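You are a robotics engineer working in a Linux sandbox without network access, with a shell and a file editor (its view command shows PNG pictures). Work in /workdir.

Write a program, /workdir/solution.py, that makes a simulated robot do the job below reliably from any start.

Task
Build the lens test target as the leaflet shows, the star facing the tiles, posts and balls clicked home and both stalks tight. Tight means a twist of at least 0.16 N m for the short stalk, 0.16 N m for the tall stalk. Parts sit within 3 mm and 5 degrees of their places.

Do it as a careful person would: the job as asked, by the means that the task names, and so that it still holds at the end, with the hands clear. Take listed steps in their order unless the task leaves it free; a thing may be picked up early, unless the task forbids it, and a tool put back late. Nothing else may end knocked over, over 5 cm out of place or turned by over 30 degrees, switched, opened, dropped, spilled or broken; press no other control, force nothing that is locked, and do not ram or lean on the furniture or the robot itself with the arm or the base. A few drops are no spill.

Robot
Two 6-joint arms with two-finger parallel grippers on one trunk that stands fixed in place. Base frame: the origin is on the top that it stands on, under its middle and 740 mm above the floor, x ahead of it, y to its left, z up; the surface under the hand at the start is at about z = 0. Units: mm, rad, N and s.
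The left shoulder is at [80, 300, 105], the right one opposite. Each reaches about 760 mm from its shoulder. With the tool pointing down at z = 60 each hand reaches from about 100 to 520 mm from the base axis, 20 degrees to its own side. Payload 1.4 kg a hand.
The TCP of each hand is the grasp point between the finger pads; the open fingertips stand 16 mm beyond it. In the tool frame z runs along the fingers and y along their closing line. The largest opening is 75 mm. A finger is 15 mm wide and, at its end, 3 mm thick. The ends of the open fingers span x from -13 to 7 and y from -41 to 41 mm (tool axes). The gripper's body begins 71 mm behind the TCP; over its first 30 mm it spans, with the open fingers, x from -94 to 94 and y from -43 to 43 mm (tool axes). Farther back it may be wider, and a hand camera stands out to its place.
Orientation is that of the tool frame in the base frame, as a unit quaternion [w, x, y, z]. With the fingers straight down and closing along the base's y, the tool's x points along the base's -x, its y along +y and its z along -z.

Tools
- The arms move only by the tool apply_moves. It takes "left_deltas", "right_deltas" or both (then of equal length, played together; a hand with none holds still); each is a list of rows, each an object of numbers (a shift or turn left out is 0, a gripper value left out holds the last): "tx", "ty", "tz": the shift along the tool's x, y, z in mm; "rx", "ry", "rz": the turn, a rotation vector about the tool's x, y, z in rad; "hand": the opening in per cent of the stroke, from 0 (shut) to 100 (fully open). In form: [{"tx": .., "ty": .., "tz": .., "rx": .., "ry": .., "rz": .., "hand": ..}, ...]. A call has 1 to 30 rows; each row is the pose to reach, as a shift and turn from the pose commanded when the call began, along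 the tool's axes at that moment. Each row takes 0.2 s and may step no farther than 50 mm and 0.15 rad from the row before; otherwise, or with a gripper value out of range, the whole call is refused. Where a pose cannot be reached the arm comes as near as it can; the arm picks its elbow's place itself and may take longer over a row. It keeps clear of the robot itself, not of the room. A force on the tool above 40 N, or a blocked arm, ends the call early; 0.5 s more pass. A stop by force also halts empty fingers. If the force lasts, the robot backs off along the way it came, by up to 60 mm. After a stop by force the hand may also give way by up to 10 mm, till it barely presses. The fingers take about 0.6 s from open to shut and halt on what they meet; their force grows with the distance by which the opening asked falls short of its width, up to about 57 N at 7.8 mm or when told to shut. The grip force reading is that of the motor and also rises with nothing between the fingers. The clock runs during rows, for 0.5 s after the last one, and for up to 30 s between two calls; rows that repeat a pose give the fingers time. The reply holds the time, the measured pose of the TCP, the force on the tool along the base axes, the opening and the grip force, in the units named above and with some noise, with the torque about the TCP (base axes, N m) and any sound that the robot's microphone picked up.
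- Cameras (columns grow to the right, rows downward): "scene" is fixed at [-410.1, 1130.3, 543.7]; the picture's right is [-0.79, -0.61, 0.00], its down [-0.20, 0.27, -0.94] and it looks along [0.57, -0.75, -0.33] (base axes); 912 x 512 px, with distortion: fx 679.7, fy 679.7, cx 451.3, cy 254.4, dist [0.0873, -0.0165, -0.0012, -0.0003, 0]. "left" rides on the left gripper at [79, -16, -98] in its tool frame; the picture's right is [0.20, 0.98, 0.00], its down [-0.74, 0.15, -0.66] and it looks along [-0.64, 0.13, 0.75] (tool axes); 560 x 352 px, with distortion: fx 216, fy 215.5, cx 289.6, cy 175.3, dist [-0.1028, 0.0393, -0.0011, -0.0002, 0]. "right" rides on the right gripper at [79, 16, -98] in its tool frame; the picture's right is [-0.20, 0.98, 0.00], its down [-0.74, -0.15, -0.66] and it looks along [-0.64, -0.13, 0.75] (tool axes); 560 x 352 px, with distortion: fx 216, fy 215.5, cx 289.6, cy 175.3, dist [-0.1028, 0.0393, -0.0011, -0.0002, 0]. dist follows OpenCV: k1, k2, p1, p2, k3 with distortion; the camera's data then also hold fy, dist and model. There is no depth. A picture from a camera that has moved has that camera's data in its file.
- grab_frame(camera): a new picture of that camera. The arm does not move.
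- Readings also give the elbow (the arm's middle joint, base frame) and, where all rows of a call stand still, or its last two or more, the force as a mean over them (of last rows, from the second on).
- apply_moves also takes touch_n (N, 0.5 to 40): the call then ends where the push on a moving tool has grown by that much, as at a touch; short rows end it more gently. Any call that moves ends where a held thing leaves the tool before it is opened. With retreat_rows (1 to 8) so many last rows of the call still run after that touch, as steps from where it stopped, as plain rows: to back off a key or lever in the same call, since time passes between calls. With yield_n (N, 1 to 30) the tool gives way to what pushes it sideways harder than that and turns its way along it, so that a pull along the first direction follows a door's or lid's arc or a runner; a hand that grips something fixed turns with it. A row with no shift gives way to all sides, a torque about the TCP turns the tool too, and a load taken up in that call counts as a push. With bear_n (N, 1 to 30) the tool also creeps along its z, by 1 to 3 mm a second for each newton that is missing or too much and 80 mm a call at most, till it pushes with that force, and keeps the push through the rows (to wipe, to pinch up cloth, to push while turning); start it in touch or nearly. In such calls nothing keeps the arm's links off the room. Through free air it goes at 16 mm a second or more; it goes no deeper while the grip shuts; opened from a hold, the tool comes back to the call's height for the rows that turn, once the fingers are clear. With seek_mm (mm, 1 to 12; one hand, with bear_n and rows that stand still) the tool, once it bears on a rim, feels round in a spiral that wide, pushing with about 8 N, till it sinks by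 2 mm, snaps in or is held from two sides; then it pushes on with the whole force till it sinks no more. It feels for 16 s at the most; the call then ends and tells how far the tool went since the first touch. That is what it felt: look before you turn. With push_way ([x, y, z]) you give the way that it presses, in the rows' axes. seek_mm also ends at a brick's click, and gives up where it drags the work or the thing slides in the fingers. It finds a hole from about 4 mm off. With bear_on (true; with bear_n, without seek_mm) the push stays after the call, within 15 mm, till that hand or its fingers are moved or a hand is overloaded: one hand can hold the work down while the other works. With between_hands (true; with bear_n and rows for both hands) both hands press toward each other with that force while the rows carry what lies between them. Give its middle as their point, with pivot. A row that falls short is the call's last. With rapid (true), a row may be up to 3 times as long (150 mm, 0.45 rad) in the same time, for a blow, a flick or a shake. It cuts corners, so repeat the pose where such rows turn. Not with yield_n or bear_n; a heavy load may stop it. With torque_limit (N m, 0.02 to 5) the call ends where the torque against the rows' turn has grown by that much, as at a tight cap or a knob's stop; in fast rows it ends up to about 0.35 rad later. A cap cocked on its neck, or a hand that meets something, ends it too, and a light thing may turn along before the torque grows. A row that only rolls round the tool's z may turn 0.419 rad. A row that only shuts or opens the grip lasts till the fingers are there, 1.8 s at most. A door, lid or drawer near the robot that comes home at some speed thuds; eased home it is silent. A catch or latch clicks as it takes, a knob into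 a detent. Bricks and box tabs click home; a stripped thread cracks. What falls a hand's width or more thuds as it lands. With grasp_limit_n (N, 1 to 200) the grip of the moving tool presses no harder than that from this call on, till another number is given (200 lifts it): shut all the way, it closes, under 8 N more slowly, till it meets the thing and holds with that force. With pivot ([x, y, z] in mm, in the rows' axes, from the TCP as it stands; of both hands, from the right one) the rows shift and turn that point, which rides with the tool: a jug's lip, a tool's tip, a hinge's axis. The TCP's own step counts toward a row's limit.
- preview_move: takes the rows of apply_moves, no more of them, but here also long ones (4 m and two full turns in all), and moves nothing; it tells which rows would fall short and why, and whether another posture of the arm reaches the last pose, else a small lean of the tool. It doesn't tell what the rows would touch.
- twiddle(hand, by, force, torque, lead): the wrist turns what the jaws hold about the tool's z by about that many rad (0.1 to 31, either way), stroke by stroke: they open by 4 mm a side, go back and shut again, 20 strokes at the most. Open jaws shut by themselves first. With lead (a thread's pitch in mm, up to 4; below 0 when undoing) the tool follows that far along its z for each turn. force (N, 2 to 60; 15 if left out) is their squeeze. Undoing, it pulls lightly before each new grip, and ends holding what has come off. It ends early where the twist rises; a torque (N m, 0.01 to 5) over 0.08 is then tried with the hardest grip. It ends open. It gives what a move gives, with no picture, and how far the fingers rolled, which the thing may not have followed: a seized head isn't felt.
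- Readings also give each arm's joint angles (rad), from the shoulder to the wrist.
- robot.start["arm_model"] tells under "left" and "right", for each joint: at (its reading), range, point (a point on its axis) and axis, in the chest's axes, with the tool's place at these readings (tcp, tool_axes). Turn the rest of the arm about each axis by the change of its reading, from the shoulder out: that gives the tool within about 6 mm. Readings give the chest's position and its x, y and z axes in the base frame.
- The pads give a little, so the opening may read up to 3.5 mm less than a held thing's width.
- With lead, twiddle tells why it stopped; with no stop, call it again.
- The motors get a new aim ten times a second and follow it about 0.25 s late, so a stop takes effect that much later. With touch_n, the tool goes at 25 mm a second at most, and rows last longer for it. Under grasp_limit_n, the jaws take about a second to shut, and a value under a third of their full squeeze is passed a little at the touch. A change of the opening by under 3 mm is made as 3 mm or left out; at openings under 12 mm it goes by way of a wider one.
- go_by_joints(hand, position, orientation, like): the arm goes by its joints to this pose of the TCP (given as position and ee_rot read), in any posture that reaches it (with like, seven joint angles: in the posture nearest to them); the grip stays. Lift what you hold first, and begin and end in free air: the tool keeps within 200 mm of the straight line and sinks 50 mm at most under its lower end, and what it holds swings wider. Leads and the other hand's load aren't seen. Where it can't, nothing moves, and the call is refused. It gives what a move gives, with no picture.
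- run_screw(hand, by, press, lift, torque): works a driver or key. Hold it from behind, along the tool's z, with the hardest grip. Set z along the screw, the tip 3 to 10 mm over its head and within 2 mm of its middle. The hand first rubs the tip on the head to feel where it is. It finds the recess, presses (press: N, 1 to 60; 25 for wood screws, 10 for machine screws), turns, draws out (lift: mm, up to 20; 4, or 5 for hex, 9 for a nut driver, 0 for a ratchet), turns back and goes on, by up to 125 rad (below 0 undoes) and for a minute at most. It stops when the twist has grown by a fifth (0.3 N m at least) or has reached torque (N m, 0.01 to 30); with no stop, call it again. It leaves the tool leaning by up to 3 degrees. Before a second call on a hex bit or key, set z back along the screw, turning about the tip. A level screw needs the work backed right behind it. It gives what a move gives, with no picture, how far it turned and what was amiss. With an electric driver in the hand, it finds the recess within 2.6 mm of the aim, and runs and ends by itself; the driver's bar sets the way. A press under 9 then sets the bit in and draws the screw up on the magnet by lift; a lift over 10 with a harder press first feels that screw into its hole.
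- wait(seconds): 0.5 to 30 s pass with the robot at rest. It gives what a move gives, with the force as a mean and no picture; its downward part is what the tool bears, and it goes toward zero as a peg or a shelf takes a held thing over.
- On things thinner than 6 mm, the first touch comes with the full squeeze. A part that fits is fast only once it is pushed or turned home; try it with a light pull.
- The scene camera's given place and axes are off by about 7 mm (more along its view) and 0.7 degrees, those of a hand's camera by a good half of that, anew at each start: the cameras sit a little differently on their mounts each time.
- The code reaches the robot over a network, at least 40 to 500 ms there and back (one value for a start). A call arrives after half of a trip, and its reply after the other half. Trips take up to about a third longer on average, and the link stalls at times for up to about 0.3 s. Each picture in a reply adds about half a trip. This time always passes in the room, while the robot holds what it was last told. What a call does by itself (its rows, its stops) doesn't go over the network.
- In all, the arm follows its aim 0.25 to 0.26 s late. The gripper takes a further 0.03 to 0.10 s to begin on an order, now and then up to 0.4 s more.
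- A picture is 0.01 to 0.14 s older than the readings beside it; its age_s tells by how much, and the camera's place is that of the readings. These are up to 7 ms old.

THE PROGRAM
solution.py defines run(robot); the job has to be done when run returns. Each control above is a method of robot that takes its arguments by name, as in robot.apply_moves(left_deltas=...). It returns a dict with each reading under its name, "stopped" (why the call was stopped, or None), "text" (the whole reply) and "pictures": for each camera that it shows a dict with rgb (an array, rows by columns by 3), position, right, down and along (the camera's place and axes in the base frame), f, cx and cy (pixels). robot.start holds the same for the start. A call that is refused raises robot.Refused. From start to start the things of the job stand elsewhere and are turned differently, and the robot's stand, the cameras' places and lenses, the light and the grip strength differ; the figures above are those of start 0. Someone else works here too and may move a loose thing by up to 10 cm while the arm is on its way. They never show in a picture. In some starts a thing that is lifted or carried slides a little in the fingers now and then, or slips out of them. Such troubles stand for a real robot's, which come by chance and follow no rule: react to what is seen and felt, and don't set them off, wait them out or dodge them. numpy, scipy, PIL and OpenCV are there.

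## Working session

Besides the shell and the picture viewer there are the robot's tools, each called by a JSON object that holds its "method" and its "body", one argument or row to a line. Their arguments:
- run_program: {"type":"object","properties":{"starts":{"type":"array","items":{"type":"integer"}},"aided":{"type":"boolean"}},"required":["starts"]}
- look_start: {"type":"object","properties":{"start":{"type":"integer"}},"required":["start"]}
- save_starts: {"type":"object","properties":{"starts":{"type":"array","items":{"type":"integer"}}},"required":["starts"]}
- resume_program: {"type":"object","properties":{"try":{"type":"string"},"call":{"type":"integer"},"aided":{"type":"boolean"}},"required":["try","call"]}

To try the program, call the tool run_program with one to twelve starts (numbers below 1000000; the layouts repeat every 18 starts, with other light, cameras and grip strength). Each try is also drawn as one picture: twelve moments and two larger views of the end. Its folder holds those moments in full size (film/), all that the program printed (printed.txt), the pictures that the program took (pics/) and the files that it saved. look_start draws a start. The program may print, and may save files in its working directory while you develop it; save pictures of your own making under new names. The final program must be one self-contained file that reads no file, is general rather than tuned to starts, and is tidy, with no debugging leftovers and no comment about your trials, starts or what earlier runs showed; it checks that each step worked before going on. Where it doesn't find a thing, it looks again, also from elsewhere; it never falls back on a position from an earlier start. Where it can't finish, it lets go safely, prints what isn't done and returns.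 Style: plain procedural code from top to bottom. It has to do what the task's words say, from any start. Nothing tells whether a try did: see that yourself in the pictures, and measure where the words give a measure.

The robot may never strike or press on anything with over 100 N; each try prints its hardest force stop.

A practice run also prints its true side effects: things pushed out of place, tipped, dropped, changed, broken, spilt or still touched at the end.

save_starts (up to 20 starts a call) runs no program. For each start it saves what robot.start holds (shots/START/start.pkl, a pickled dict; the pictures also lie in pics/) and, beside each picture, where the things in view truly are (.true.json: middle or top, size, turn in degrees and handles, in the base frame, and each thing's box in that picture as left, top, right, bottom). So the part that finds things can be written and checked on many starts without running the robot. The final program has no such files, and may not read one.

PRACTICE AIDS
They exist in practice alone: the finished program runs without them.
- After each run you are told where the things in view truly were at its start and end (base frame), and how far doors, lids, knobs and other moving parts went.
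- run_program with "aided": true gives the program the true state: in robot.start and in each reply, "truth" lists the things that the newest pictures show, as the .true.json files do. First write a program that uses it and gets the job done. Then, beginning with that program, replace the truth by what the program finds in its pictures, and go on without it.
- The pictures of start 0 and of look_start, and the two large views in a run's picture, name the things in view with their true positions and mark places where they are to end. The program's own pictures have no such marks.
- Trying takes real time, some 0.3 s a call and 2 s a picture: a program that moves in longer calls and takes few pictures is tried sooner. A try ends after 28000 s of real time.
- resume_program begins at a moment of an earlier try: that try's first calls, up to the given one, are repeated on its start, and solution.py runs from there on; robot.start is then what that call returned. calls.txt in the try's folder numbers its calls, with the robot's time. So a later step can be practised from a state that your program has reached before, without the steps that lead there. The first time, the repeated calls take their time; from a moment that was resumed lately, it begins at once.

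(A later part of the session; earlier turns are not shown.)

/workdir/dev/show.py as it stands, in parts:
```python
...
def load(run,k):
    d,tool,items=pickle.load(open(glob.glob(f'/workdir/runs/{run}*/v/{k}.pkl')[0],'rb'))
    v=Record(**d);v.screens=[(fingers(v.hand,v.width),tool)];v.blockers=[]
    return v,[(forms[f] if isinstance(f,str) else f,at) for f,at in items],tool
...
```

```bash
cd /workdir; cat src/84_take.py src/86_put.py src/90_run.py
```

```text
# ---------------------------------------------------------------- taking a part

def spot_again(world, arm, part, loose):
    """Fits a part in a new close view and, if it lies loose, makes sure that it still is where it was."""
    view, prior = snap(world, arm), belief((2, 2, 0.6), (1.5, 1.5, 6)) if loose else belief(1.2, 1)
    result = appraise(world, part, [part.at], [view], prior, 0.01, rounds=1)
    trace("spot", part.name, result.score, result.score and result.support, result.score and gap(result.at, part.at) / [1, 1, 1, DEG, DEG, DEG], view=view, items=[(part.form, getattr(result, "at", part.at))])  # dev
    if credible(part, result) and np.linalg.norm(carry(result.at, part.form.centre) - carry(part.at, part.form.centre)) < 9:
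        part.at = nearest_alike(part, result.at, part.at)
    elif loose:
        raise Failed(f"the {part.name} is not where it was")


def pinch(world, arm, tool, width, name):
    """Takes the open fingers straight on to a tool pose and shuts them on something so wide. Else they open and draw back."""
    opening = arm.width
    glide(world, arm, backed(tool, 24))
    settle(world, arm, backed(tool, 24), 1.6)
    if not glide(world, arm, tool, 5, touch_n=12)["stopped"]:
        settle(world, arm, tool, 1.6)
        set_fingers(world, arm, 0)
        if max(width - 4.5, 1) < arm.width < width + 2.5:
            return
        set_fingers(world, arm, max(opening, arm.width + RELEASE_GAP))
    glide(world, arm, backed(tool, STANDOFF))
    raise Failed(f"the fingers did not get the {name}")


def grip(world, part, plan, loose):
    """Goes to a part, looks at it and shuts the fingers on it. Whether or not that works, its old pose no longer counts."""
    arm, part.last = plan.arm, part.at[:3, 3]
    try:
        travel(world, arm, joints_for(arm, backed(part.at @ plan.grip, STANDOFF))[0], plan.opening)
        spot_again(world, arm, part, loose)
        tool = part.at @ plan.grip
        pinch(world, arm, tool, plan.width, part.name)
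    finally:
        part.at = None
    grasp = pose(-(inverse(tool) @ tool_now(arm))[:3, 3] * [1, 0, 1]) @ spin(EY, -gap(inverse(tool) @ tool_now(arm), np.eye(4))[4])
    arm.load, arm.held_width = part, arm.width
    arm.grasp = arm.taken = grasp @ plan.grasp


def check_hold(world, arm):
    fit_held(world, arm, [snap(world, arm)], tool_now(arm))
    arm.taken = arm.grasp


def let_go(world, arm):
    """Opens the fingers a little and draws them back off the part."""
    part, at = arm.load, held_pose(arm)
    set_fingers(world, arm, arm.width + 1 + RELEASE_GAP)
    arm.load = None
    glide(world, arm, backed(tool_now(arm), 30))
    return at


def take(world, part, plan):
    arm = plan.arm
    park(world, world.arms[OTHER[arm.name]])
    grip(world, part, plan, not in_holder(world, part, part.at[:3, 3]))
    if glide(world, arm, shifted(tool_now(arm), LIFT * EZ), 9)["stopped"]:
        raise Failed(f"the {part.name} did not come along")
    check_hold(world, arm)


def hand_over(world, giver, at, second):
    """Passes what one hand holds to the other, at this pose and to this one of its grips."""
    part, taker = giver.load, world.arms[OTHER[giver.name]]
    travel(world, giver, joints_for(giver, at @ inverse(giver.grasp))[0])
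    check_hold(world, giver)
    part.at, tool, width = held_pose(giver), part.grips.at[second], part.grips.width[second]
    part.at = nearest_alike(part, part.at, at)
    grip(world, part, Record(arm=taker, grip=tool, grasp=inverse(tool), width=width, opening=width + WIDE_GAP), False)
    let_go(world, giver)
    park(world, giver)
    check_hold(world, taker)
    return taker
# ---------------------------------------------------------------- putting a part down or in

def holding(arm):
    """The present grip, as a list of one."""
    return Record(at=inverse(arm.grasp)[None], width=np.array([arm.width + 1]), cost=0)


def carry_to(world, arm, at):
    travel(world, arm, joints_for(arm, at @ inverse(arm.grasp))[0])


def set_down(world, arm, spot):
    """Puts the held part on the table, at or round a spot if the hand reaches it."""
    part = arm.load
    spots = [] if spot is None else [spot]
    for rest in part.rests:
        spots += itertools.islice(free_spots(world, part, rest), 25)
    for number, spot in enumerate(spots):
        poses = pick_poses(world, part, spot, False)[0] if part.form.round_z else spot[None]
        if part.form.round_z and tilt(spot) > 0.3:
            poses = turned_alike(part, spot)
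        costs = put_costs(world, arm, part, holding(arm), poses, HOVER)[:, 0]
        if costs.min() < (8 if number else np.inf):
            break
    else:
        raise Failed(f"there is no place to put the {part.name} down")
    spot = poses[costs.argmin()]
    carry_to(world, arm, shifted(spot, HOVER * EZ))
    check_hold(world, arm)
    for height in (4, -2):
        creep(world, arm, shifted(spot, height * EZ))
    drive_to(world, arm, shifted(spot, max(height_over(arm, spot), 0) * EZ))
    part.at = settled(world, part, let_go(world, arm))


def call_witness(world, arm):
    """Brings the other hand's camera to where it shows best what the holding hand's camera cannot."""
    other, part, at = world.arms[OTHER[arm.name]], arm.load, held_pose(arm)
    joints, cameras = viewpoints(world, other, at[:3, 3], 170, 420)
    blind = unit((tool_now(arm) @ arm.mount)[:3, 3] - at[:3, 3])
    points = part_spheres(part.form, at)[:, :3]
    points = points[points[:, 2] < points[:, 2].min() + 30]
    merits = []
    for camera in cameras:
        sight = camera[:3, 3] - at[:3, 3]
        seen = unscreened(Record(at=camera), points, arm_shapes(arm) + world.trunk).mean()
        across = 1 - max((unit(sight) @ blind) ** 2, (unit(sight) @ at[:3, 1]) ** 2 * (part.kind in ("chart", "rail")))
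        merits.append(seen ** 3 * across * np.interp(unit(sight)[2], (0.15, 0.4, 0.6, 1), (0.1, 1, 1, 0.2)) / np.linalg.norm(sight))
    for index in np.argsort(merits)[::-1][:3]:
        if route(world, other, other.joints, joints[index], hand_spheres(other.name, other.width), obstacles_for(world, other)) is not None:
            travel(world, other, joints[index], 13)
            return [other]
    return []


def line_up(world, arm, seat, witnesses):
    """Looks at the held part and its seat. Gives the seat's pose as this arm's readings have it."""
    views = [snap(world, one) for one in [arm] + witnesses]
    patch = [anchor_view(world, view) for view in views][0]
    fit_held(world, arm, views, patch @ tool_now(arm))
    if witnesses: trace("witness", view=views[1], items=[(gauge(world)[0], world.base), (arm.load.form, patch @ held_pose(arm))])  # dev
    return inverse(patch) @ nearest_alike(arm.load, seat, patch @ held_pose(arm))


def height_over(arm, seat):
    """How high the held part is over its seat, with what the links give way unread under its push."""
    at, (_, points, axes) = held_pose(arm), arm_chain(arm.name, arm.joints)
    give = (np.cross(at[:3, 3] - points, EZ) * axes).sum(1) ** 2 @ LINK_GIVE / 1000
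    trace("over", gap(at, seat) / [1, 1, 1, DEG, DEG, DEG], "F", arm.force, "->", at[2, 3] - seat[2, 3] + give * max(arm.force[2] - 2, 0))  # dev
    return at[2, 3] - seat[2, 3] + give * max(arm.force[2] - 2, 0)


def creep(world, arm, at):
    """Lowers the held part to a pose, mending half of what it is off, as the arm's steps scatter."""
    miss = gap(at, held_pose(arm))
    trace("  creep", miss / [1, 1, 1, DEG, DEG, DEG])  # dev
    glide(world, arm, nudge(held_pose(arm), miss * [0.6, 0.6, 1, 0.7, 0.7, 0.7]) @ inverse(arm.grasp), 3)


def enter(world, arm, goal, entry, depth):
    """Tries to lower the held part so deep into the mouth of its seat, and else lifts it off the rim again."""
    glide(world, arm, shifted(goal, (entry + 8) * EZ) @ inverse(arm.grasp))
    for height in (6, 4, 2, -depth):
        creep(world, arm, shifted(goal, (entry + height) * EZ))
    if height_over(arm, goal) < entry - depth / 2:
        return True
    drive_to(world, arm, shifted(true_tool(arm, arm.aim, arm.play) @ arm.grasp, (depth + 7) * EZ))
    return False


def sink(world, arm, goal, entry):
    """Takes the entered part all the way down, and tells whether it went home."""
    part = arm.load
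    for height in np.linspace(held_pose(arm)[2, 3] - goal[2, 3], -2.5, 2 + int(entry / 24))[1:]:
        drive_to(world, arm, shifted(goal, height * EZ))
        if height_over(arm, goal) > max(height, 0) + 5:
            break
    if part.kind in ("post", "ball"):
        home = press(world, arm, goal, (5, 10, 14, 18, 22, 26, 30, 34))
    else:
        if height_over(arm, goal) > 2.3:
            press(world, arm, shifted(goal, height_over(arm, goal) * EZ), (3, 6))
        home = height_over(arm, goal) < 2.3
    drive_to(world, arm, goal if home else shifted(goal, (entry + 8) * EZ), 8)
    height_over(arm, goal)  # dev
    return home


def roll_range(world, arm, seat):
    """The longest run of clockwise turns of a stalk on its stud that the hand can follow."""
    turns = -np.arange(144) * 5 * DEG
    free = put_costs(world, arm, arm.load, holding(arm), seat @ spin(EZ, turns[:72]), STUD_HEIGHT + HOVER)[:, 0] < 4
    runs = [list(run) for clear, run in itertools.groupby(range(144), lambda index: free[index % 72]) if clear]
    return turns[max(runs, key=len, default=[0])[:36]]


def run_down(world, arm, goal, entry):
    """Screws the entered stalk down by its shaft, stroke by stroke, till the twist rises."""
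    turns, opening = roll_range(at_rest(world), arm, goal), arm.width + 9
    trace("range", turns[[0, -1]] / DEG)  # dev
    if np.ptp(turns) < 15 * DEG:
        raise Failed(f"there is no room to turn the {arm.load.name}")
    poses = shifted(goal, (entry - THREAD_LEAD_IN) * EZ) @ spin(EZ, turns)
    drive_to(world, arm, poses[0])
    rows = spaced(arm, joints_for(arm, poses @ inverse(arm.grasp))[0], 10)
    for turned in np.arange(0, 7, np.ptp(turns) / (2 * np.pi)):
        reply = send(world, arm, rows, start=arm.aim, **({"torque_limit": 0.18} if turned > 3 else {}))
        trace("stroke", turned, reply[arm.name + "_moment"][2], reply["stopped"], gap(held_pose(arm), goal)[:3], arm.force)  # dev
        if reply["stopped"]:
            break
        set_fingers(world, arm, opening)
        send(world, arm, np.vstack([rows[-2::-1], joints_for(arm, poses[0] @ inverse(arm.grasp))[0]]), start=arm.aim)
        set_fingers(world, arm, 0)
    return True


def tighten(world, part):
    """Takes a stalk by its knurled foot and turns it in small steps, till the twist shows that it is tight."""
    grips = np.array([grip[0] for grip in pinches((0,), FOOT_WIDTH, [(0, 0, 9, 9, 0)], range(-40, 41, 10))])
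    grips = grips[room(carry(grips, BODY_SPHERES[:, :3]), BODY_SPHERES[:, 3], [(part.form, np.eye(4))]) > 8]
    steps = spin(EZ, -np.arange(16) * 3 * DEG)
    paths = (turned_alike(part, part.at)[:, None, None] @ steps @ grips[:, None]).reshape(-1, len(steps), 4, 4)
    stations = np.concatenate([paths[:, ::5], backed(paths[:, ::5], 18), backed(paths[:, ::15], STANDOFF)], 1)
    arms, opening = list(world.arms.values()), FOOT_WIDTH + 12
    costs = np.array([strain(at_rest(world), arm, part, stations, np.full(len(paths), opening)) for arm in arms])
    costs += 1 + paths[:, 0, 2, 2] + world.dice.uniform(0, 0.2, costs.shape)
    which, best = np.unravel_index(costs.argmin(), costs.shape)
    trace("tighten", arms[which].name, costs.min(), paths[best, 0, :3, 2])  # dev
    if not np.isfinite(costs.min()):
        raise Failed(f"no grip reaches the foot of the {part.name}")
    arm = arms[which]
    park(world, arms[1 - which])
    travel(world, arm, joints_for(arm, backed(paths[best, 0], STANDOFF))[0], opening)
    path = inverse(anchor_view(world, snap(world, arm))) @ paths[best]
    rows = joints_for(arm, path)[0]
    pinch(world, arm, path[0], FOOT_WIDTH, part.name)
    for _ in range(10):
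        set_fingers(world, arm, opening)
        drive(world, arm, rows[0], 2)
        idle = np.mean([drive(world, arm, row, 2)[arm.name + "_moment"][2] for row in rows[1:3]])
        set_fingers(world, arm, 0)
        twists = []
        while len(twists) < len(rows) - 3 and max(twists, default=0) < 2 * TIGHT:
            twists.append(drive(world, arm, rows[3 + len(twists)], 2)[arm.name + "_moment"][2] - idle)
        set_fingers(world, arm, opening)
        trace("twists", idle, np.array(twists) * 100)  # dev
        tight = max(twists) >= 2 * TIGHT or np.median(twists) > 1.25 * TIGHT
        if tight:
            break
        send(world, arm, rows[-3::-2], start=arm.aim)
    glide(world, arm, backed(tool_now(arm), 30))
    if not tight:
        raise Failed(f"the {part.name} does not get tight")
    print(f"The {part.name} took a twist of {max(twists):.2f} N m.")


def insert(world, arm, seat):
    """Lowers the held part into its seat; seat may be a pose above it, from which the part slides home.
    Where it meets the rim, both hands look again and it is tried a little to each side."""
    part, witnesses = arm.load, []
    entry = (world.base @ part.seat)[2, 3] + ENTRY[part.kind] - seat[2, 3]
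    depth, finish = min(entry - 0.5, 9), sink
    if part.kind == "stalk":
        seat, depth, finish = seat @ spin(EZ, roll_range(at_rest(world), arm, seat)[0]), THREAD_LEAD_IN, run_down
    carry_to(world, arm, shifted(seat, (entry + HOVER) * EZ))
    for attempt in range(16):
        if not witnesses and (attempt % 5 == 1 or part.kind not in ("tile", "ramp") and not attempt):
            witnesses = call_witness(world, arm)
        if attempt < 2 or attempt % 3 == 1:
            goal = line_up(world, arm, seat, witnesses)
        aside = 0.6 * np.sqrt(max(attempt - 1, 0)) * np.array([np.cos(2.4 * attempt), np.sin(2.4 * attempt), np.sin(1.7 * attempt)])
        tried = nudge(goal, np.r_[aside[:2], 0, 0, 0, 0.4 * aside[2] / part.form.radius])
        if enter(world, arm, tried, entry, depth) and finish(world, arm, tried, entry):
            return
    raise Failed(f"the {part.name} does not go in")


def seat_fits(world, part, seat, views):
    """The part fitted as it should sit, and fitted freely round there."""
    screens, entry = known_things(world, part), min(ENTRY[part.kind], 13)
    home = fit_shape(part.form, seat, views, (3, 2, 2), belief(0.6, 0.8), None, screens, 0.5)
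    starts = [home.at] + [nudge(seat, (x, y, entry, 0, 0, 0)) for x, y in ((0, 0), (3, 3), (3, -3), (-3, 3), (-3, -3))]
    return home, fits(part.form, starts, views, (6, 4, 3, 2), belief(4, 7), None, screens)


def check_seated(world, arm, part):
    """Tells from a new view, or in doubt from several, whether the part sits in its place."""
    seat, views = nearest_alike(part, world.base @ part.seat, part.at), [snap(world, arm)]
    for doubted in (False, True):
        views = look_round(world, seat[:3, 3]) if doubted else views
        for view in views:
            anchor_view(world, view)
        home, free = seat_fits(world, part, seat, views)
        miss = gap(free.at @ pose(part.form.centre), nearest_alike(part, seat, free.at) @ pose(part.form.centre))
        trace("seated", part.name, home.support, home.count, "free", free.support, miss / [1, 1, 1, DEG, DEG, DEG], view=views[0], items=[(part.form, free.at), (part.form, home.at)])  # dev
        near = np.linalg.norm(miss[:3]) < 3 and np.linalg.norm(miss[3:]) < 5 * DEG
        if home.support > 0.25 and (near or home.support > 0.75 * free.support):
            part.at = seat
            return True
    part.at, part.last = free.at if free.support > 0.4 else None, seat[:3, 3]
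    return False




# ---------------------------------------------------------------- the job

def holder_of(world, part):
    return next((arm for arm in world.arms.values() if arm.load is part), None)


def move_part(world, part):
    """Takes a part one stage on: into its seat, or to where it can be gripped for that.
    A part that is still held after a mishap is put down for a new grip; only the chart cannot be."""
    for arm in world.arms.values():
        calibrate(arm)
    afresh = holder_of(world, part) is not None and part.kind != "chart"
    if holder_of(world, part) is None:
        if part.at is None:
            find(world, part)
        part.plan = plan_for(world, part)
        trace("PLAN", part.name, part.plan.arm.name, part.plan.cost, "spot" if part.plan.spot is not None else "meet" if part.plan.meeting is not None else "direct", part.plan.grip[:3, 3], part.plan.grip[:3, 2])  # dev
        take(world, part, part.plan)
    arm, plan = holder_of(world, part), part.plan
    if plan.meeting is not None and arm is plan.arm and not afresh:
        arm = hand_over(world, arm, plan.meeting, plan.second)
    (cost,), (seat,) = seat_costs(at_rest(world), arm, part, holding(arm))
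    park(world, world.arms[OTHER[arm.name]])
    if afresh or plan.spot is not None or not np.isfinite(cost):
        set_down(world, arm, plan.spot)
        return
    insert(world, arm, seat)
    let_go(world, arm)
    part.at = seat if part.kind != "chart" else world.base @ part.seat
    part.placed = part.kind in ("post", "stalk", "ball") or check_seated(world, arm, part)
    if part.kind in ("post", "stalk", "ball"): seat_log(world, arm, part)  # dev


def build_in(world, part):
    """Puts a part in its place and makes it fast, starting over after each mishap."""
    for _ in range(10):
        _save(world, part.name)  # dev
        try:
            if not part.placed:
                move_part(world, part)
            if part.placed and part.kind == "stalk":
                tighten(world, part)
            if part.placed:
                return
        except (Failed, world.robot.Refused) as trouble:
            print(f"While working on the {part.name}: {trouble}.")
            trace("TROUBLE", part.name, trouble)  # dev
    raise Failed(f"the {part.name} could not be put in")


def survey(world):
    """Finds the base and the parts."""
    rise(world)
    views = [view for arm in world.arms.values() for view in tour(world, arm)]
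    park(world, world.arms["right"])
    take_stock(world, views)


def stand_clear(world):
    """Puts down whatever the hands still hold and parks both arms."""
    for arm in world.arms.values():
        with contextlib.suppress(Failed, world.robot.Refused):
            if arm.load:
                set_down(world, arm, None)
        with contextlib.suppress(Failed, world.robot.Refused):
            park(world, arm)


def run(robot):
    world, done = new_world(robot), []
    try:
        survey(world)
        for part in world.parts:
            build_in(world, part)
            done.append(part.name)
    except (Failed, robot.Refused) as trouble:
        print(f"Stopped: {trouble}.")
    stand_clear(world)
    missing = [part.name for part in world.parts if part.name not in done]
    print("Not done: " + ", ".join(missing) + "." if missing else "The lens test target is built.")
```

```bash
cd /workdir/dev; cat t_common.py t_full.py sm.py tr.sh rp.py show.py rampfit.py ed.py build.py
```

```text
import pickle as _pk, time as _tm, os as _os, json as _js
_log = open('trace.txt', 'w'); _N = [0, 0]
def _fmt(a):
    if isinstance(a, (float, np.floating)): return '%.2f' % a
    if isinstance(a, np.ndarray): return '[' + ' '.join('%.1f' % x for x in a.ravel()) + ']'
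    return str(a)
def trace(*a, view=None, items=()):
    tag = ''
    if view is not None:
        _N[1] += 1; tag = ' <v%d>' % _N[1]; _os.makedirs('v', exist_ok=True)
        d = {k: x for k, x in vars(view).items() if k not in ('tint', 'screens', 'blockers')}
        names = {id(BASE): 'BASE'}; names.update({id(p.form): p.name for p in _W[0].parts})
        _pk.dump((d, view.screens[0][1], [(names.get(id(f), f), at) for f, at in items]), open('v/%d.pkl' % _N[1], 'wb'))
    _log.write('%d ' % _N[0] + ' '.join(map(_fmt, a)) + tag + '\n'); _log.flush()
class _Proxy:
    def __init__(s, r): s._r = r; s.start = r.start; s.Refused = r.Refused; s.f = open('replies.txt', 'w'); s.p = open('calls.pkl', 'wb')
    def __getattr__(s, k):
        def call(**kw):
            t = _tm.time(); r = getattr(s._r, k)(**kw); _N[0] += 1
            _pk.dump((_N[0], k, kw, {a: b for a, b in r.items() if a != 'pictures'}), s.p); s.p.flush()
            opt = {a: b for a, b in kw.items() if not a.endswith('deltas')}
            s.f.write('#%d %s %s (%.1fs real)\n%s\n' % (_N[0], k, opt, _tm.time() - t, r['text'])); s.f.flush()
            extra = [l for l in r['text'].splitlines() if not l.startswith(('clock', 'left_', 'right_', 'chest'))]
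            if k != 'grab_frame':
                h = 'left' if 'left_deltas' in kw or kw.get('hand') == 'left' else 'right'
                if opt or r['stopped'] or len(extra) > 1: trace('   >', k, opt, 'F', np.array(r[h + '_force']), 'w', r[h + '_width'], '|'.join(extra)[:330])
            return r
        return call
_W = [None]
def _save(world, tag):
    r = world.robot; world.robot = None; _os.makedirs('w', exist_ok=True)
    _pk.dump((world, _N[0]), open('w/%d.pkl' % _N[0], 'wb')); world.robot = r; trace('== saved', tag)
def _load(path, robot):
    world, n = _pk.load(open(path, 'rb')); world.robot = robot; _N[0] = n; _W[0] = world
    olds = {p.name: p for p in world.parts}; world.parts = []
    for new in new_parts():
        old = olds[new.name]; keep = {k: getattr(old, k, None) for k in ('at', 'placed', 'last', 'plan')}; old.__dict__.pop('grips', None); old.__dict__.update(vars(new), **keep); world.parts.append(old); grips_of(old)
    world.fixtures = world.trunk + [(LEAFLET, world.base), (OUTSKIRTS, world.base)]
    for arm in world.arms.values(): arm.held_width = getattr(arm, 'held_width', arm.width)
    for arm in world.arms.values(): arm.joints = read_joints(arm.name, robot.start) if 'left_position' in robot.start else arm.joints
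    return world
_CFG = _js.load(open('/workdir/dev/cfg.json')) if _os.path.exists('/workdir/dev/cfg.json') else {}
import traceback as _tb
def seat_log(world, arm, part):
    view=snap(world,arm);anchor_view(world,view);seat=part.at
    home,free=seat_fits(world,part,seat,[view])
    miss = gap(free.at @ pose(part.form.centre), nearest_alike(part, seat, free.at) @ pose(part.form.centre))
    trace("seated", part.name, home.support, home.count, "free", free.support, miss / [1, 1, 1, DEG, DEG, DEG], view=view, items=[(part.form, free.at), (part.form, home.at)])
def run(robot):
    robot=_Proxy(robot)
    try:
        if _CFG.get('resume'):
            world=_load(_CFG['resume'],robot)
        else:
            world=_W[0]=new_world(robot);survey(world)
        for k in _CFG.get('parts',range(18)):
            part=world.parts[k]
            if not part.placed or _CFG.get('again'): build_in(world,part)
        _save(world,'built')
        stand_clear(world)
        views=look_round(world,carry(world.base,(0,0,30)))
        for view in views: anchor_view(world,view)
        for part in world.parts:
            if part.placed:
                home,free=seat_fits(world,part,part.at,views)
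                miss = gap(free.at @ pose(part.form.centre), nearest_alike(part, part.at, free.at) @ pose(part.form.centre))
                trace("final", part.name, home.support, home.count, "free", free.support, miss / [1, 1, 1, DEG, DEG, DEG])
        stand_clear(world)
        print('built')
    except Exception:
        trace(_tb.format_exc().replace('\n','\n%d '%_N[0]));print('CRASH',_tb.format_exc()[-200:])
    _save(_W[0],'end')
import sys,glob,re
for r in sys.argv[1:]:
  for f in sorted(glob.glob(f'/workdir/runs/{r}*/trace.txt')):
    out=[];cur=None
    for l in open(f):
        t=l.split();n=int(t[0]) if t and t[0].isdigit() else None
        if n is None or len(t)<2: continue
        if t[1]=='==':
            if cur: out.append(cur)
            cur=dict(n=n,name=t[3][:4]+(t[4][0] if len(t)>4 else ''),pecks=0,tags='')
        elif cur is None: continue
        elif t[1]=='PLAN': cur['tags']+=('L' if ' left ' in l[len('PLAN')+14:] or re.search(r'left \d',l) else 'R')+('*' if ' spot ' in l else '>' if ' meet ' in l else '')
        elif t[1]=='creep': cur['pecks']+=0.25
        elif t[1]=='TROUBLE': cur['tags']+='!'
        elif t[1]=='SLID': cur['tags']+='s'
        elif t[1]=='FIND': cur['tags']+='f'
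        elif t[1]=='seated': cur['tags']+='v' if 'v' in cur['tags'] or ',' in cur['tags'] else ','
    if cur: out.append(cur)
    print(f.split('/')[3],' '.join('%d:%s%s%s'%(c['n'],c['name'],c['tags'].replace(',',''),'%d'%c['pecks'] if c['pecks']>=2 else '') for c in out))
#!/bin/bash
# usage: tr.sh run [from] [to]
sed -e 's/\(left\|right\) joints allow a turn about the tool.s z of: \[[^]]*\]|\?//g' -e "s/, 'push_way': \[[^]]*\]//" -e 's/apply_moves //' -e 's/the force on the tool changed by as much as was asked.*/TOUCH/' -e 's/-0\.0/0/g;s/ 0\.0/ 0/g' /workdir/runs/$1*/trace.txt | grep -v '^[0-9]* found' | awk -v a=${2:-0} -v b=${3:-99999} '$1>=a && $1<=b' | cut -c1-${W:-200}
import sys,re,glob
t=open(glob.glob(f'/workdir/runs/{sys.argv[1]}*/replies.txt')[0]).read().split('\n#');h=sys.argv[2]
for b in t:
    L=b.lstrip('#').splitlines();n=int(L[0].split()[0])
    if int(sys.argv[3])<=n<=int(sys.argv[4]) and 'grab' not in L[0]:
        d={l.split(':')[0]:l.split(':',1)[1].strip() for l in L[1:] if ':' in l}
        print(re.sub(r", 'push_way.*\]",'',L[0]).replace('apply_moves ',''),d['clock'],d[h+'_position'],d[h+'_ee_rot'],'F',d[h+'_force'],'M',d[h+'_moment'],d[h+'_width'],d[h+'_grip_force'])
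# usage: show.py run v1 v2 ... [-z zoom] [-c cols] [-crop]
import sys,pickle,glob,__main__
import sol
from sol import *
from viz import *
forms={p.name:p.form for p in new_parts()};forms['BASE']=BASE
def load(run,k):
    d,tool,items=pickle.load(open(glob.glob(f'/workdir/runs/{run}*/v/{k}.pkl')[0],'rb'))
    v=Record(**d);v.screens=[(fingers(v.hand,v.width),tool)];v.blockers=[]
    return v,[(forms[f] if isinstance(f,str) else f,at) for f,at in items],tool
if __name__=='__main__':
    a=sys.argv[2:];z=1.5;c=2;crop=0;raw=False;ks=[]
    while a:
        x=a.pop(0)
        if x=='-z': z=float(a.pop(0))
        elif x=='-c': c=int(a.pop(0))
        elif x=='-crop': crop=int(a.pop(0))
        elif x=='-raw': raw=True
        else: ks.append(x)
    ims=[]
    for k in ks:
        run=sys.argv[1]
        if ':' in k: run,k=k.split(':')
        v,items,tool=load(run,k)
        im=overlay(v,[] if raw else items,z=z,around=carry(items[-1][1],items[-1][0].centre) if crop else None,half=crop,screens=items[-1:] if False else ())
        cv2.putText(im,k,(4,16),0,.6,(255,255,0),2);ims.append(im)
    sheet(ims,c)
from show import *
import re
inst=[]
for run in ('026_start18','026_start19','014_start5'):
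    L=open(f'/workdir/runs/{run}/trace.txt').read().splitlines();on=False;k=0
    for i,l in enumerate(L):
        if 'PLAN' in l: on='PLAN ramp' in l
        if not on: continue
        m=re.search(r'<v(\d+)>',l)
        if m and (' spot ' in l or ' in hand ' in l):
            v,items,tool=load(run,m.group(1));views=[v]
            for l2 in L[i+1:i+3]:
                m2=re.search(r'witness <v(\d+)>',l2)
                if m2: views.append(load(run,m2.group(1))[0]);views[-1].screens.append(v.screens[0])
            inst.append([views,items[-1][1],run+':'+m.group(1)])
two=[x for x in inst if len(x[0])==2][::2][:9];one=[x for x in inst if len(x[0])==1][::2][:8];inst=two+one
def make(p):
    L,W,lo,hi,bv,sw,i0,i1,th=p
    a,b=np.array([-L,0,lo]),np.array([L,0,hi]);u=unit(b-a);n=np.cross(u,EY)
    c=[a+u*i0-sw*EY,b-u*i1-sw*EY,b-u*i1+sw*EY,a+u*i0+sw*EY]
    k=(hi-lo)/(2*L);s=np.hypot(1,k)
    sec=[(-L+bv,bv),(L-bv,bv),(L-bv,hi-bv*k-bv*s),(-L+bv,lo+bv*k-bv*s)]
    return shape([prism(sec,W-bv,bevel=bv,spacing=3)],[label(np.array(c)+n*th)])
def score(p,upd=False):
    f=make(p);tot=[]
    for x in inst:
        r=fit_shape(f,x[1],x[0],(4,3,2,2) if upd else (3,2,2),belief(2,1.5),None,(),0.4);tot.append(r.support)
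        if upd: x[1]=r.at
    if upd: print(np.round(tot,2))
    return np.mean(tot)
p=np.array([50,17.9,12.3,67.8,0.5,16,2,2,0.2]);print(len(inst),score(p,True),score(p,True))
for it in range(3):
    for j in range(len(p)):
        ds=np.array([-1,-.5,0,.5,1])*(0.5 if j in(1,4,5,8) else 1)*(1 if it<2 else .5)
        if j==4: ds=ds[p[j]+ds>=0]
        sc=[score(p+d*np.eye(len(p))[j]) for d in ds];p[j]+=ds[np.argmax(sc)]
        if it==2: print(j,np.round(sc,3))
    print(p,score(p,True),flush=True)
f=make(p);ims=[]
for x in inst[:3]+inst[-3:]:
    for v in x[0]: ims.append(overlay(v,[(f,x[1])],z=2.5,around=carry(x[1],f.centre),half=100))
sheet(ims,3)
def sub(p,*pairs):
    p='/workdir/src/'+p;s=open(p).read()
    for a,b in pairs:
        assert a in s,(p,a)
        s=s.replace(a,b)
    open(p,'w').write(s)
def fn(p,name,new):
    """replace a top-level function"""
    import re
    p='/workdir/src/'+p;s=open(p).read()
    m=re.search(r'^def %s\(.*?(?=^\S|\Z)'%name,s[0:],re.S|re.M) 
    i=s.index('def %s('%name) if s.startswith('def %s('%name) else s.index('\ndef %s('%name)+1
    m=re.search(r'\n\n\n(?=\S)',s[i:]);j=i+m.start()+1 if m else len(s)
    s=s[:i]+(new.strip('\n')+'\n' if new.strip() else '')+(s[j:] if new.strip() else s[j:].lstrip('\n'))
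    open(p,'w').write(s)
import glob,sys,os,re
src=''.join(open(f).read().rstrip('\n')+'\n' if i==0 else '\n\n'+open(f).read().strip('\n')+'\n' for i,f in enumerate(sorted(glob.glob('/workdir/src/[0-9]*.py'))))
open('/workdir/dev/sol.py','w').write(src+'\n\ndef trace(*a,**k): pass\n')
if sys.argv[1:]==['final']:
    out=''.join(l for l in src.splitlines(True) if not l.rstrip().endswith('# dev'))
    open('/workdir/solution.py','w').write(out)
elif len(sys.argv)>1:
    open('/workdir/solution.py','w').write(src+''.join('\n\n'+open('/workdir/dev/'+t).read() for t in sys.argv[1:]))
```

```bash
cd /workdir/dev; python3 build.py; python3 sm.py 026; ls ../runs/026_start18; ls ../start0/pics; cat ../start0/pics/000_scene.true.json 2>/dev/null | head -c 600; ls ../shots | head -30
```

```text
026_start18 52:blactL 73:greytL 93:whittL 109:whittL 129:yelltL! 143:yelltffL 190:purptL 210:tealtL 233:bluetL 252:greetL 272:redtL 288:redtL 309:righpRs 336:leftpL 362:starcRv 398:railL 419:rampRs10 503:shorsR> 590:tallsR> 721:mirrbR!16 873:mirrb 881:mirrbR!16 1044:mirrb 1052:mirrbR!16 1197:mirrb 1206:mirrbR!16 1395:mirrb! 1397:mirrb 1404:mirrbL! 1407:end
026_start19 53:blactL! 55:blactfL 80:blactL 94:blactR 115:greytL 137:whittL 159:yelltL2 187:purptL 207:tealtL 226:bluetL 245:greetL 265:redtL 286:righpRs 314:leftpRs 340:starcR>v2 401:railR 425:rampR* 440:rampL! 445:rampfL!16 580:ramp 589:rampLs!16 712:ramps 720:rampL! 722:rampfLs! 751:ramp! 752:ramp 760:end
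026_start20 51:blactR 71:greytR 94:whittR 113:yelltR 132:purptR 148:purptR 168:tealtR2 197:bluetR! 201:bluetfR 232:greetR! 241:greet! 241:greet! 241:greet! 241:greet! 241:greet! 241:greet 248:greetR 269:redtR 288:righpR 314:leftpRs 342:starcR>! 345:starcfR>sv2 415:railR>! 436:rail! 436:rail! 436:rail! 436:rail! 436:rail! 436:rail! 436:rail! 436:rail! 436:rail! 436:end
026_start22 52:blactL! 54:blactfL2 94:greytL 110:greytL 125:greytL 139:greytR 161:whittL 177:whittL 196:yelltL* 210:yelltL 224:yelltR 245:purptL 265:tealtL 284:bluetL2 313:greetL 335:redtL 349:redtL! 352:redtfL 387:righpR 415:leftpR4 462:starcR>v4 533:railL! 540:railfL! 558:railfR! 575:railfL! 596:railfL! 610:railfL! 630:railfR! 646:railfL! 666:railfL! 684:railfL! 704:end
calls.pkl
calls.txt
film
film.png
pics
printed.txt
replies.txt
solution.py
trace.txt
v
w
000_left.json
000_left.png
000_right.json
000_right.png
000_scene.json
000_scene.png
0
1
10
11
12
13
14
15
16
17
2
3
4
5
6
7
8
9
```

View /workdir/start0/pics/000_scene.png

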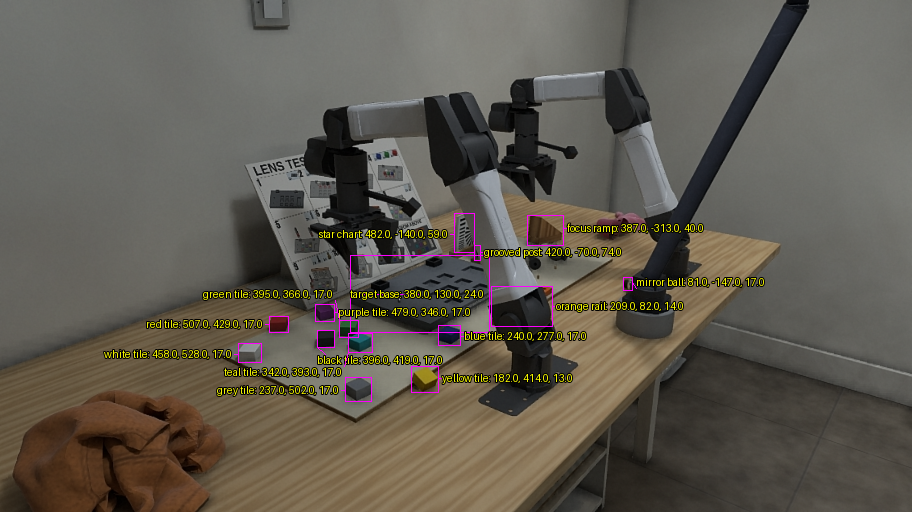

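```bash
cd /workdir/dev; W=170 ./tr.sh 026_start19 425 500 | grep -v settle | grep -v creep | head -70
```

```text
425 first 0.65
425 base 0.65 215 [-0.1 0.3 -0.6 0 0.1 0.1] <v108>
425 seated rail 0.86 132 free 0.89 [0.2 -1.8 2.6 2.5 0.9 -0.7] <v109>
425 == saved ramp
425 PLAN ramp right 4.99 spot [11.0 0 33.0] [0 0 -1.0]
428 spot ramp 0.40 0.73 [-1.6 -3.2 0.1 -0.5 0.9 -1.8] <v110>
430    > {'touch_n': 12} F [0.9 0.9 3.2] w 52.10 
433 in hand 0.71 127 [-0.5 -0.3 0.4 -0.2 0.1 0.5] free 0.71 [-0.6 -0.3 1.1 -0.1 0 0.6] <v111>
435 in hand 0.69 127 [0 -0.2 0.5 0 0.1 0] free 0.77 [0.0 0.3 -0.1 1.1 -0.1 0] <v112>
437 over [-0.3 -0.1 1.0 0.1 -0.1 0.1] F [2.6 5.9 9.3] -> 2.87
440 == saved ramp
440 PLAN ramp left 1.01 direct [5.8 0 30.8] [0.7 0 -0.7]
445 spot ramp 0.18 0.50 [1.9 0.5 0.2 -0.4 0 0.6] <v113>
445 TROUBLE ramp the ramp is not where it was
445 == saved ramp
460 FIND ramp 0 6 [149.4 66.5 0]
460 PLAN ramp left 1.02 direct [5.8 0 30.8] [0.7 0 -0.7]
465 spot ramp 0.24 0.66 [2.1 0.1 0.6 0.1 0 -0.2] <v114>
467    > {'touch_n': 12} F [0.4 0.9 1.6] w 52.10 
470 in hand 0.59 96 [0.2 0.8 0.9 0.3 -0.3 0] free 0.66 [0.3 -0.2 2.9 4.8 -0.4 0.4] <v115>
472 first 0.74
472 base 0.74 195 [1.4 1.0 -0.5 -0.1 0.1 0.2] <v116>
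472 in hand 0.67 94 [-0.9 -0.1 0 0.1 0.6 0.3] free 0.69 [0.3 -0.3 2.3 -0.3 4.4 -0.2] <v117>
477 over [3.8 0 4.6 -0.1 -1.1 0.3] F [0.3 -1.6 5.0] -> 6.27
482 first 0.73
482 base 0.73 167 [0.6 0.2 -0.1 0 0.1 0] <v118>
482 first 0.78
482 base 0.78 362 [0.1 0 0.6 0 -0.2 0] <v119>
482 in hand 0.62 220 [0.2 -0.4 0 -0.3 -0.2 0.1] free 0.60 [0.1 -0.3 0.2 0 -0.4 0] <v120>
482 witness <v121>
487 over [1.2 -4.1 5.4 -1.3 -0.5 -0.2] F [-1.5 0.5 5.9] -> 7.58
493    > {} F [0.1 3.9 4.3] w 35.50 left hand out of reach, approached as far as the arm can: row 3 (row 3: the arm would meet the other arm; short by 4.0 mm and 0 rad)|t
493 over [0.7 -1.9 6.6 -0.2 -0.3 0.2] F [0.1 3.9 4.3] -> 7.92
494    > {} F [-1.5 6.7 -2.3] w 35.50 the left forearm leant on something, up to 5 N
499 over [2.1 -0.4 4.9 -0.4 -0.8 -0.2] F [-0.9 -4.1 6.4] -> 7.42
```

```bash
cd /workdir/dev; W=170 ./tr.sh 026_start18 419 503 | grep -v settle | grep -v creep | head -70; cat viz.py
```

```text
419 first 0.78
419 base 0.78 131 [-0.3 -0.4 0.4 0.1 0.2 -0.1] <v97>
419 seated rail 0.89 139 free 0.90 [0.3 0.4 0.2 -0.2 0.7 0.1] <v98>
419 == saved ramp
419 PLAN ramp right 0.39 direct [22.7 0 42.6] [0.3 0 -1.0]
424 spot ramp 0.23 0.49 [0 1.1 -0.3 -0.3 -0.6 -1.1] <v99>
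426    > {'touch_n': 12} F [-0.4 -1.3 2.0] w 52.10 
429 in hand 0.69 91 [0.2 -0.3 -0.2 0.3 -0.4 0.8] free 0.70 [0.7 2.7 -2.6 5.1 -0.9 0.4] <v100>
431 first 0.66
431 base 0.66 135 [1.6 -1.1 0.3 -0.1 -0.4 -0.2] <v101>
431 in hand 0.63 88 [-0.1 -0.1 0 0.1 -0.3 -0.1] free 0.69 [1.5 0 -4.8 0.1 -0.9 0.2] <v102>
436 over [-0.6 0.3 4.8 0.1 0 0.1] F [4.4 3.8 5.0] -> 5.75
441 first 0.64
441 base 0.64 142 [-0.9 -0.2 -1.0 -0.1 -0.3 0.2] <v103>
441 first 0.80
441 base 0.80 210 [0.6 0.2 0.7 0.1 0 -0.2] <v104>
441 in hand 0.55 211 [-0.1 -0.3 -0.2 -0.3 0 -0.4] free 0.64 [-0.1 1.7 0.1 0.2 -0.4 0.3] <v105>
441 SLID
441 witness <v106>
446 over [-0.1 1.1 5.1 0.5 -0.4 -0.3] F [2.5 3.5 9.5] -> 7.56
452 over [0.0 -1.4 6.4 -0.3 0.1 0.2] F [4.4 2.7 9.9] -> 8.94
458 over [1.4 0 5.6 0.2 -0.6 -0.1] F [3.0 3.2 8.8] -> 7.85
461 first 0.68
461 base 0.68 139 [0.2 -1.1 -2.2 -0.2 -0.1 0] <v107>
461 first 0.78
461 base 0.78 197 [0.6 0.1 1.0 0 -0.1 -0.2] <v108>
461 in hand 0.56 208 [-1.4 0.4 1.0 0.3 1.5 -0.3] free 0.56 [-1.4 0.4 1.0 0.3 1.5 -0.3] <v109>
461 witness <v110>
466 over [1.2 -0.2 6.0 0.4 -0.8 0.2] F [2.6 3.0 14.5] -> 10.15
472 over [0.4 -1.7 6.2 0.1 -0.4 -0.2] F [-3.8 -2.9 9.4] -> 8.65
478 over [-0.6 -0.1 6.8 0 0 -0.2] F [1.9 0.5 12.3] -> 10.22
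481 first 0.66
481 base 0.66 141 [-0.8 0.1 -1.4 -0.1 -0.3 0.1] <v111>
481 first 0.78
481 base 0.78 209 [0.4 0.2 0.8 0.1 0 -0.1] <v112>
481 in hand 0.62 211 [-2.8 0.1 1.7 -0.2 2.5 -0.2] free 0.58 [0.2 0.6 3.4 0.8 3.4 0.2] <v113>
481 witness <v114>
486 over [1.3 -0.3 5.7 0.1 -0.6 0] F [1.6 2.6 12.1] -> 9.10
492 over [0.1 -1.0 5.9 0 -0.3 0.1] F [1.9 2.6 11.1] -> 8.94
498 over [-1.8 0.3 2.4 0.2 0.4 0.1] F [1.3 3.1 2.3] -> 2.55
499 over [-1.7 -0.1 1.0 0.2 0.5 0] F [-7.0 -5.4 -0.4] -> 1.02
499 over [-1.7 -0.1 1.0 0.2 0.5 0] F [-7.0 -5.4 -0.4] -> 1.02
499 over [-1.7 -0.1 1.0 0.2 0.5 0] F [-7.0 -5.4 -0.4] -> 1.02
500 over [-1.4 0.1 1.5 0.5 0.5 0.1] F [-4.5 -2.4 -2.4] -> 1.46
503 first 0.75
503 base 0.75 224 [-0.4 -0.2 -1.0 -0.2 -0.2 0.1] <v115>
503 seated ramp 0.59 98 free 0.75 [-4.1 2.7 5.1 1.1 -0.1 1.1] <v116>
503 == saved short stalk
503 PLAN short stalk right 5.59 meet [-6.7 0 9.2] [1.0 0 -0.2]
import numpy as np,cv2,sol
from geo import sheet
np.set_printoptions(precision=2,suppress=True,linewidth=170)
def overlay(view,items,z=2,box=None,gain=1.4,around=None,half=70,raw=False,screens=()):
    a=(255*np.clip(view.rgb/255.*gain,0,1)**0.8).astype(np.uint8);o=np.zeros(2)
    if around is not None:
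        u=sol.project(view,np.array(around,float))[0].round().astype(int);H,W=a.shape[:2]
        x=int(np.clip(u[0]-half,0,W-2*half));y=int(np.clip(u[1]-half,0,H-2*half));box=(x,y,x+2*half,y+2*half)
    if box: a=a[box[1]:box[3],box[0]:box[2]];o=np.array(box[:2])
    a=np.ascontiguousarray(cv2.resize(a,None,fx=z,fy=z,interpolation=cv2.INTER_CUBIC))
    cols=[(255,0,0),(0,255,0),(0,200,255),(255,0,255),(255,255,0)]
    for k,(form,at) in enumerate(items):
        keep=view.screens
        if raw: view.screens=[]
        P=sol.seen_edges(view,form,at,screens)[0];view.screens=keep
        for p in sol.project(view,sol.carry(at,P))[0]:
            cv2.circle(a,tuple(int(round(x)) for x in ((p-o+.5)*z-.5)*8),4 if z<3 else 7,cols[k%5],-1,cv2.LINE_AA,3)
    return a
```

```bash
cd /workdir/dev; export OMP_NUM_THREADS=1; python3 show.py 026_start18 105 106 026_start19:120 026_start19:121 -z 3 -crop 100 -c 2 -raw; cp /tmp/a.png /tmp/b.png
```

```text
(no output)
```

View /tmp/b.png

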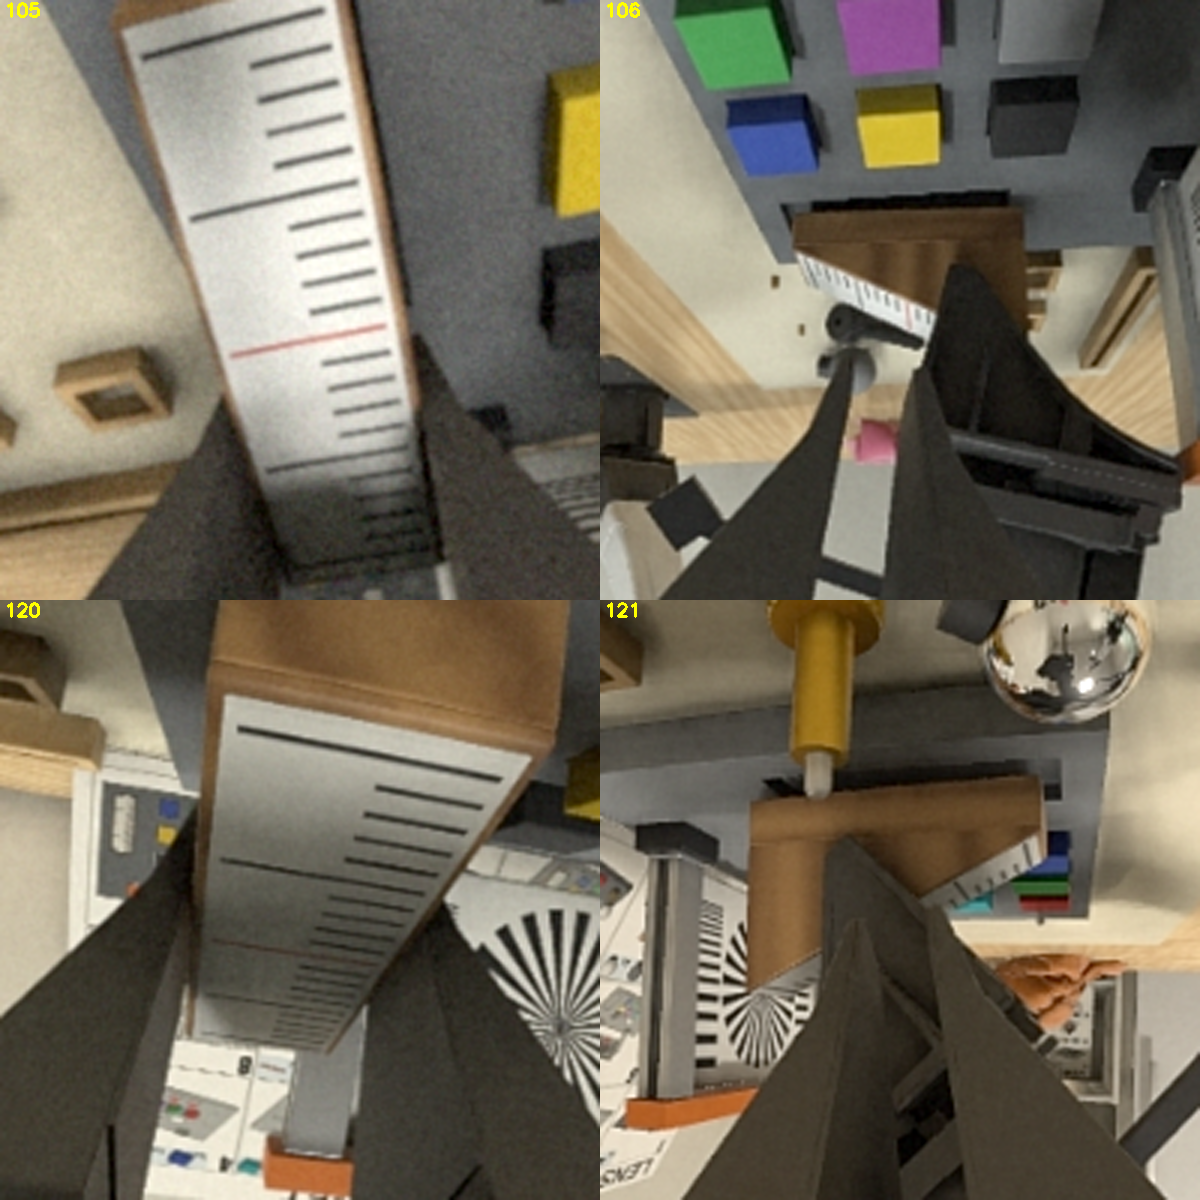

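```bash
cd /workdir/dev; export OMP_NUM_THREADS=1; grep -h -A8 '"focus ramp"' ../shots/0/pics/*scene*.true.json | head -5; python3 - <<'E'
import json,glob
for f in sorted(glob.glob('/workdir/shots/*/pics/*.true.json'))[:9]:
    d=json.load(open(f))
    L=d if isinstance(d,list) else d.get('things',d)
    for t in L:
        if 'ramp' in str(t): print(f,t);break
E
python3 show.py 026_start18 99 100 026_start19:110 026_start19:111 026_start19:114 026_start19:115 -z 2.2 -crop 110 -c 3 -raw; cp /tmp/a.png /tmp/b.png
```

```text
{"time_s": 0.0, "things": [{"name": "target base", "centre": [380.0, 130.0, 24.0], "size": [300.0, 200.0, 32.0], "yaw": -90.0, "tilt": 0, "foot_top_z": [8.0, 40.0], "box": [350, 255, 489, 332]}, {"name": "white tile", "centre": [458.0, 528.0, 17.0], "size": [28.0, 28.0, 18.0], "yaw": 34.0, "tilt": 0, "foot_top_z": [8.0, 26.0], "box": [238, 343, 261, 362]}, {"name": "grey tile", "centre": [237.0, 502.0, 17.0], "size": [28.0, 28.0, 18.0], "yaw": 172.0, "tilt": 0, "foot_top_z": [8.0, 26.0], "box": [345, 377, 371, 401]}, {"name": "black tile", "centre": [396.0, 419.0, 17.0], "size": [28.0, 28.0, 18.0], "yaw": 46.0, "tilt": 0, "foot_top_z": [8.0, 26.0], "box": [317, 330, 334, 347]}, {"name": "teal tile", "centre": [342.0, 393.0, 17.0], "size": [28.0, 28.0, 18.0], "yaw": -1.0, "tilt": 0, "foot_top_z": [8.0, 26.0], "box": [348, 333, 372, 352]}, {"name": "purple tile", "centre": [479.0, 346.0, 17.0], "size": [28.0, 28.0, 18.0], "yaw": 67.0, "tilt": 0, "foot_top_z": [8.0, 26.0], "box": [315, 304, 334, 321]}, {"name": "yellow tile", "centre": [182.0, 414.0, 13.0], "size": [28.0, 28.0, 18.0], "yaw": 172.0, "tilt": 21, "foot_top_z": [0.0, 27.0], "box": [411, 366, 438, 392]}, {"name": "red tile", "centre": [507.0, 429.0, 17.0], "size": [28.0, 28.0, 18.0], "yaw":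 -47.0, "tilt": 0, "foot_top_z": [8.0, 26.0], "box": [269, 316, 288, 332]}, {"name": "green tile", "centre": [395.0, 366.0, 17.0], "size": [28.0, 28.0, 18.0], "yaw": 35.0, "tilt": 0, "foot_top_z": [8.0, 26.0], "box": [339, 320, 358, 337]}, {"name": "blue tile", "centre": [240.0, 277.0, 17.0], "size": [28.0, 28.0, 18.0], "yaw": -86.0, "tilt": 0, "foot_top_z": [8.0, 26.0], "box": [438, 325, 460, 345]}, {"name": "star chart", "centre": [482.0, -140.0, 59.0], "size": [158.0, 4.0, 102.0], "yaw": -90.0, "tilt": 4, "foot_top_z": [8.0, 110.0], "box": [454, 213, 474, 252]}, {"name": "orange rail", "centre": [209.0, 82.0, 14.0], "size": [200.0, 20.0, 12.0], "yaw": 92.0, "tilt": 0, "foot_top_z": [8.0, 20.0], "box": [491, 286, 552, 326]}, {"name": "focus ramp", "centre": [387.0, -313.0, 40.0], "size": [36.0, 100.0, 68.0], "yaw": -5.0, "tilt": 7, "foot_top_z": [0.0, 79.0], "box": [527, 215, 563, 245]}, {"name": "grooved post", "centre": [420.0, -70.0, 74.0], "size": [20.0, 16.0, 131.0], "yaw": -90.0, "tilt": 0, "foot_top_z": [8.0, 139.0], "box": [474, 245, 480, 260]}, {"name": "grooved post", "centre": [420.0, -135.0, 74.0], "size": [20.0, 16.0, 131.0], "yaw": -90.0, "tilt": 0, "foot_top_z": [8.0, 139.0]}, {"name": "mirror ball", "centre": [81.0, -147.0, 17.0], "size": [38.0, 36.0, 45.0], "yaw": -100.0, "tilt": 77, "foot_top_z": [-6.0, 39.0], "box": [623, 277, 632, 290]}]}
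/workdir/shots/0/pics/000_left.true.json {'name': 'focus ramp', 'centre': [387.0, -313.0, 40.0], 'size': [36.0, 100.0, 68.0], 'yaw': -5.0, 'tilt': 7, 'foot_top_z': [0.0, 79.0]}
/workdir/shots/0/pics/000_right.true.json {'name': 'focus ramp', 'centre': [387.0, -313.0, 40.0], 'size': [36.0, 100.0, 68.0], 'yaw': -5.0, 'tilt': 7, 'foot_top_z': [0.0, 79.0], 'box': [218, 58, 328, 129]}
/workdir/shots/0/pics/000_scene.true.json {'name': 'focus ramp', 'centre': [387.0, -313.0, 40.0], 'size': [36.0, 100.0, 68.0], 'yaw': -5.0, 'tilt': 7, 'foot_top_z': [0.0, 79.0], 'box': [527, 215, 563, 245]}
/workdir/shots/1/pics/000_left.true.json {'name': 'focus ramp', 'centre': [341.0, -393.0, 42.0], 'size': [36.0, 100.0, 68.0], 'yaw': 104.0, 'tilt': 0, 'foot_top_z': [8.0, 76.0]}
/workdir/shots/1/pics/000_right.true.json {'name': 'focus ramp', 'centre': [341.0, -393.0, 42.0], 'size': [36.0, 100.0, 68.0], 'yaw': 104.0, 'tilt': 0, 'foot_top_z': [8.0, 76.0], 'box': [39, -10, 221, 122]}
/workdir/shots/1/pics/000_scene.true.json {'name': 'focus ramp', 'centre': [341.0, -393.0, 42.0], 'size': [36.0, 100.0, 68.0], 'yaw': 104.0, 'tilt': 0, 'foot_top_z': [8.0, 76.0], 'box': [567, 333, 599, 365]}
/workdir/shots/10/pics/000_left.true.json {'name': 'focus ramp', 'centre': [348.0, -408.0, 42.0], 'size': [36.0, 100.0, 68.0], 'yaw': 75.0, 'tilt': 0, 'foot_top_z': [8.0, 76.0]}
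/workdir/shots/10/pics/000_right.true.json {'name': 'focus ramp', 'centre': [348.0, -408.0, 42.0], 'size': [36.0, 100.0, 68.0], 'yaw': 75.0, 'tilt': 0, 'foot_top_z': [8.0, 76.0], 'box': [359, 136, 435, 203]}
/workdir/shots/10/pics/000_scene.true.json {'name': 'focus ramp', 'centre': [348.0, -408.0, 42.0], 'size': [36.0, 100.0, 68.0], 'yaw': 75.0, 'tilt': 0, 'foot_top_z': [8.0, 76.0], 'box': [567, 229, 610, 260]}
```

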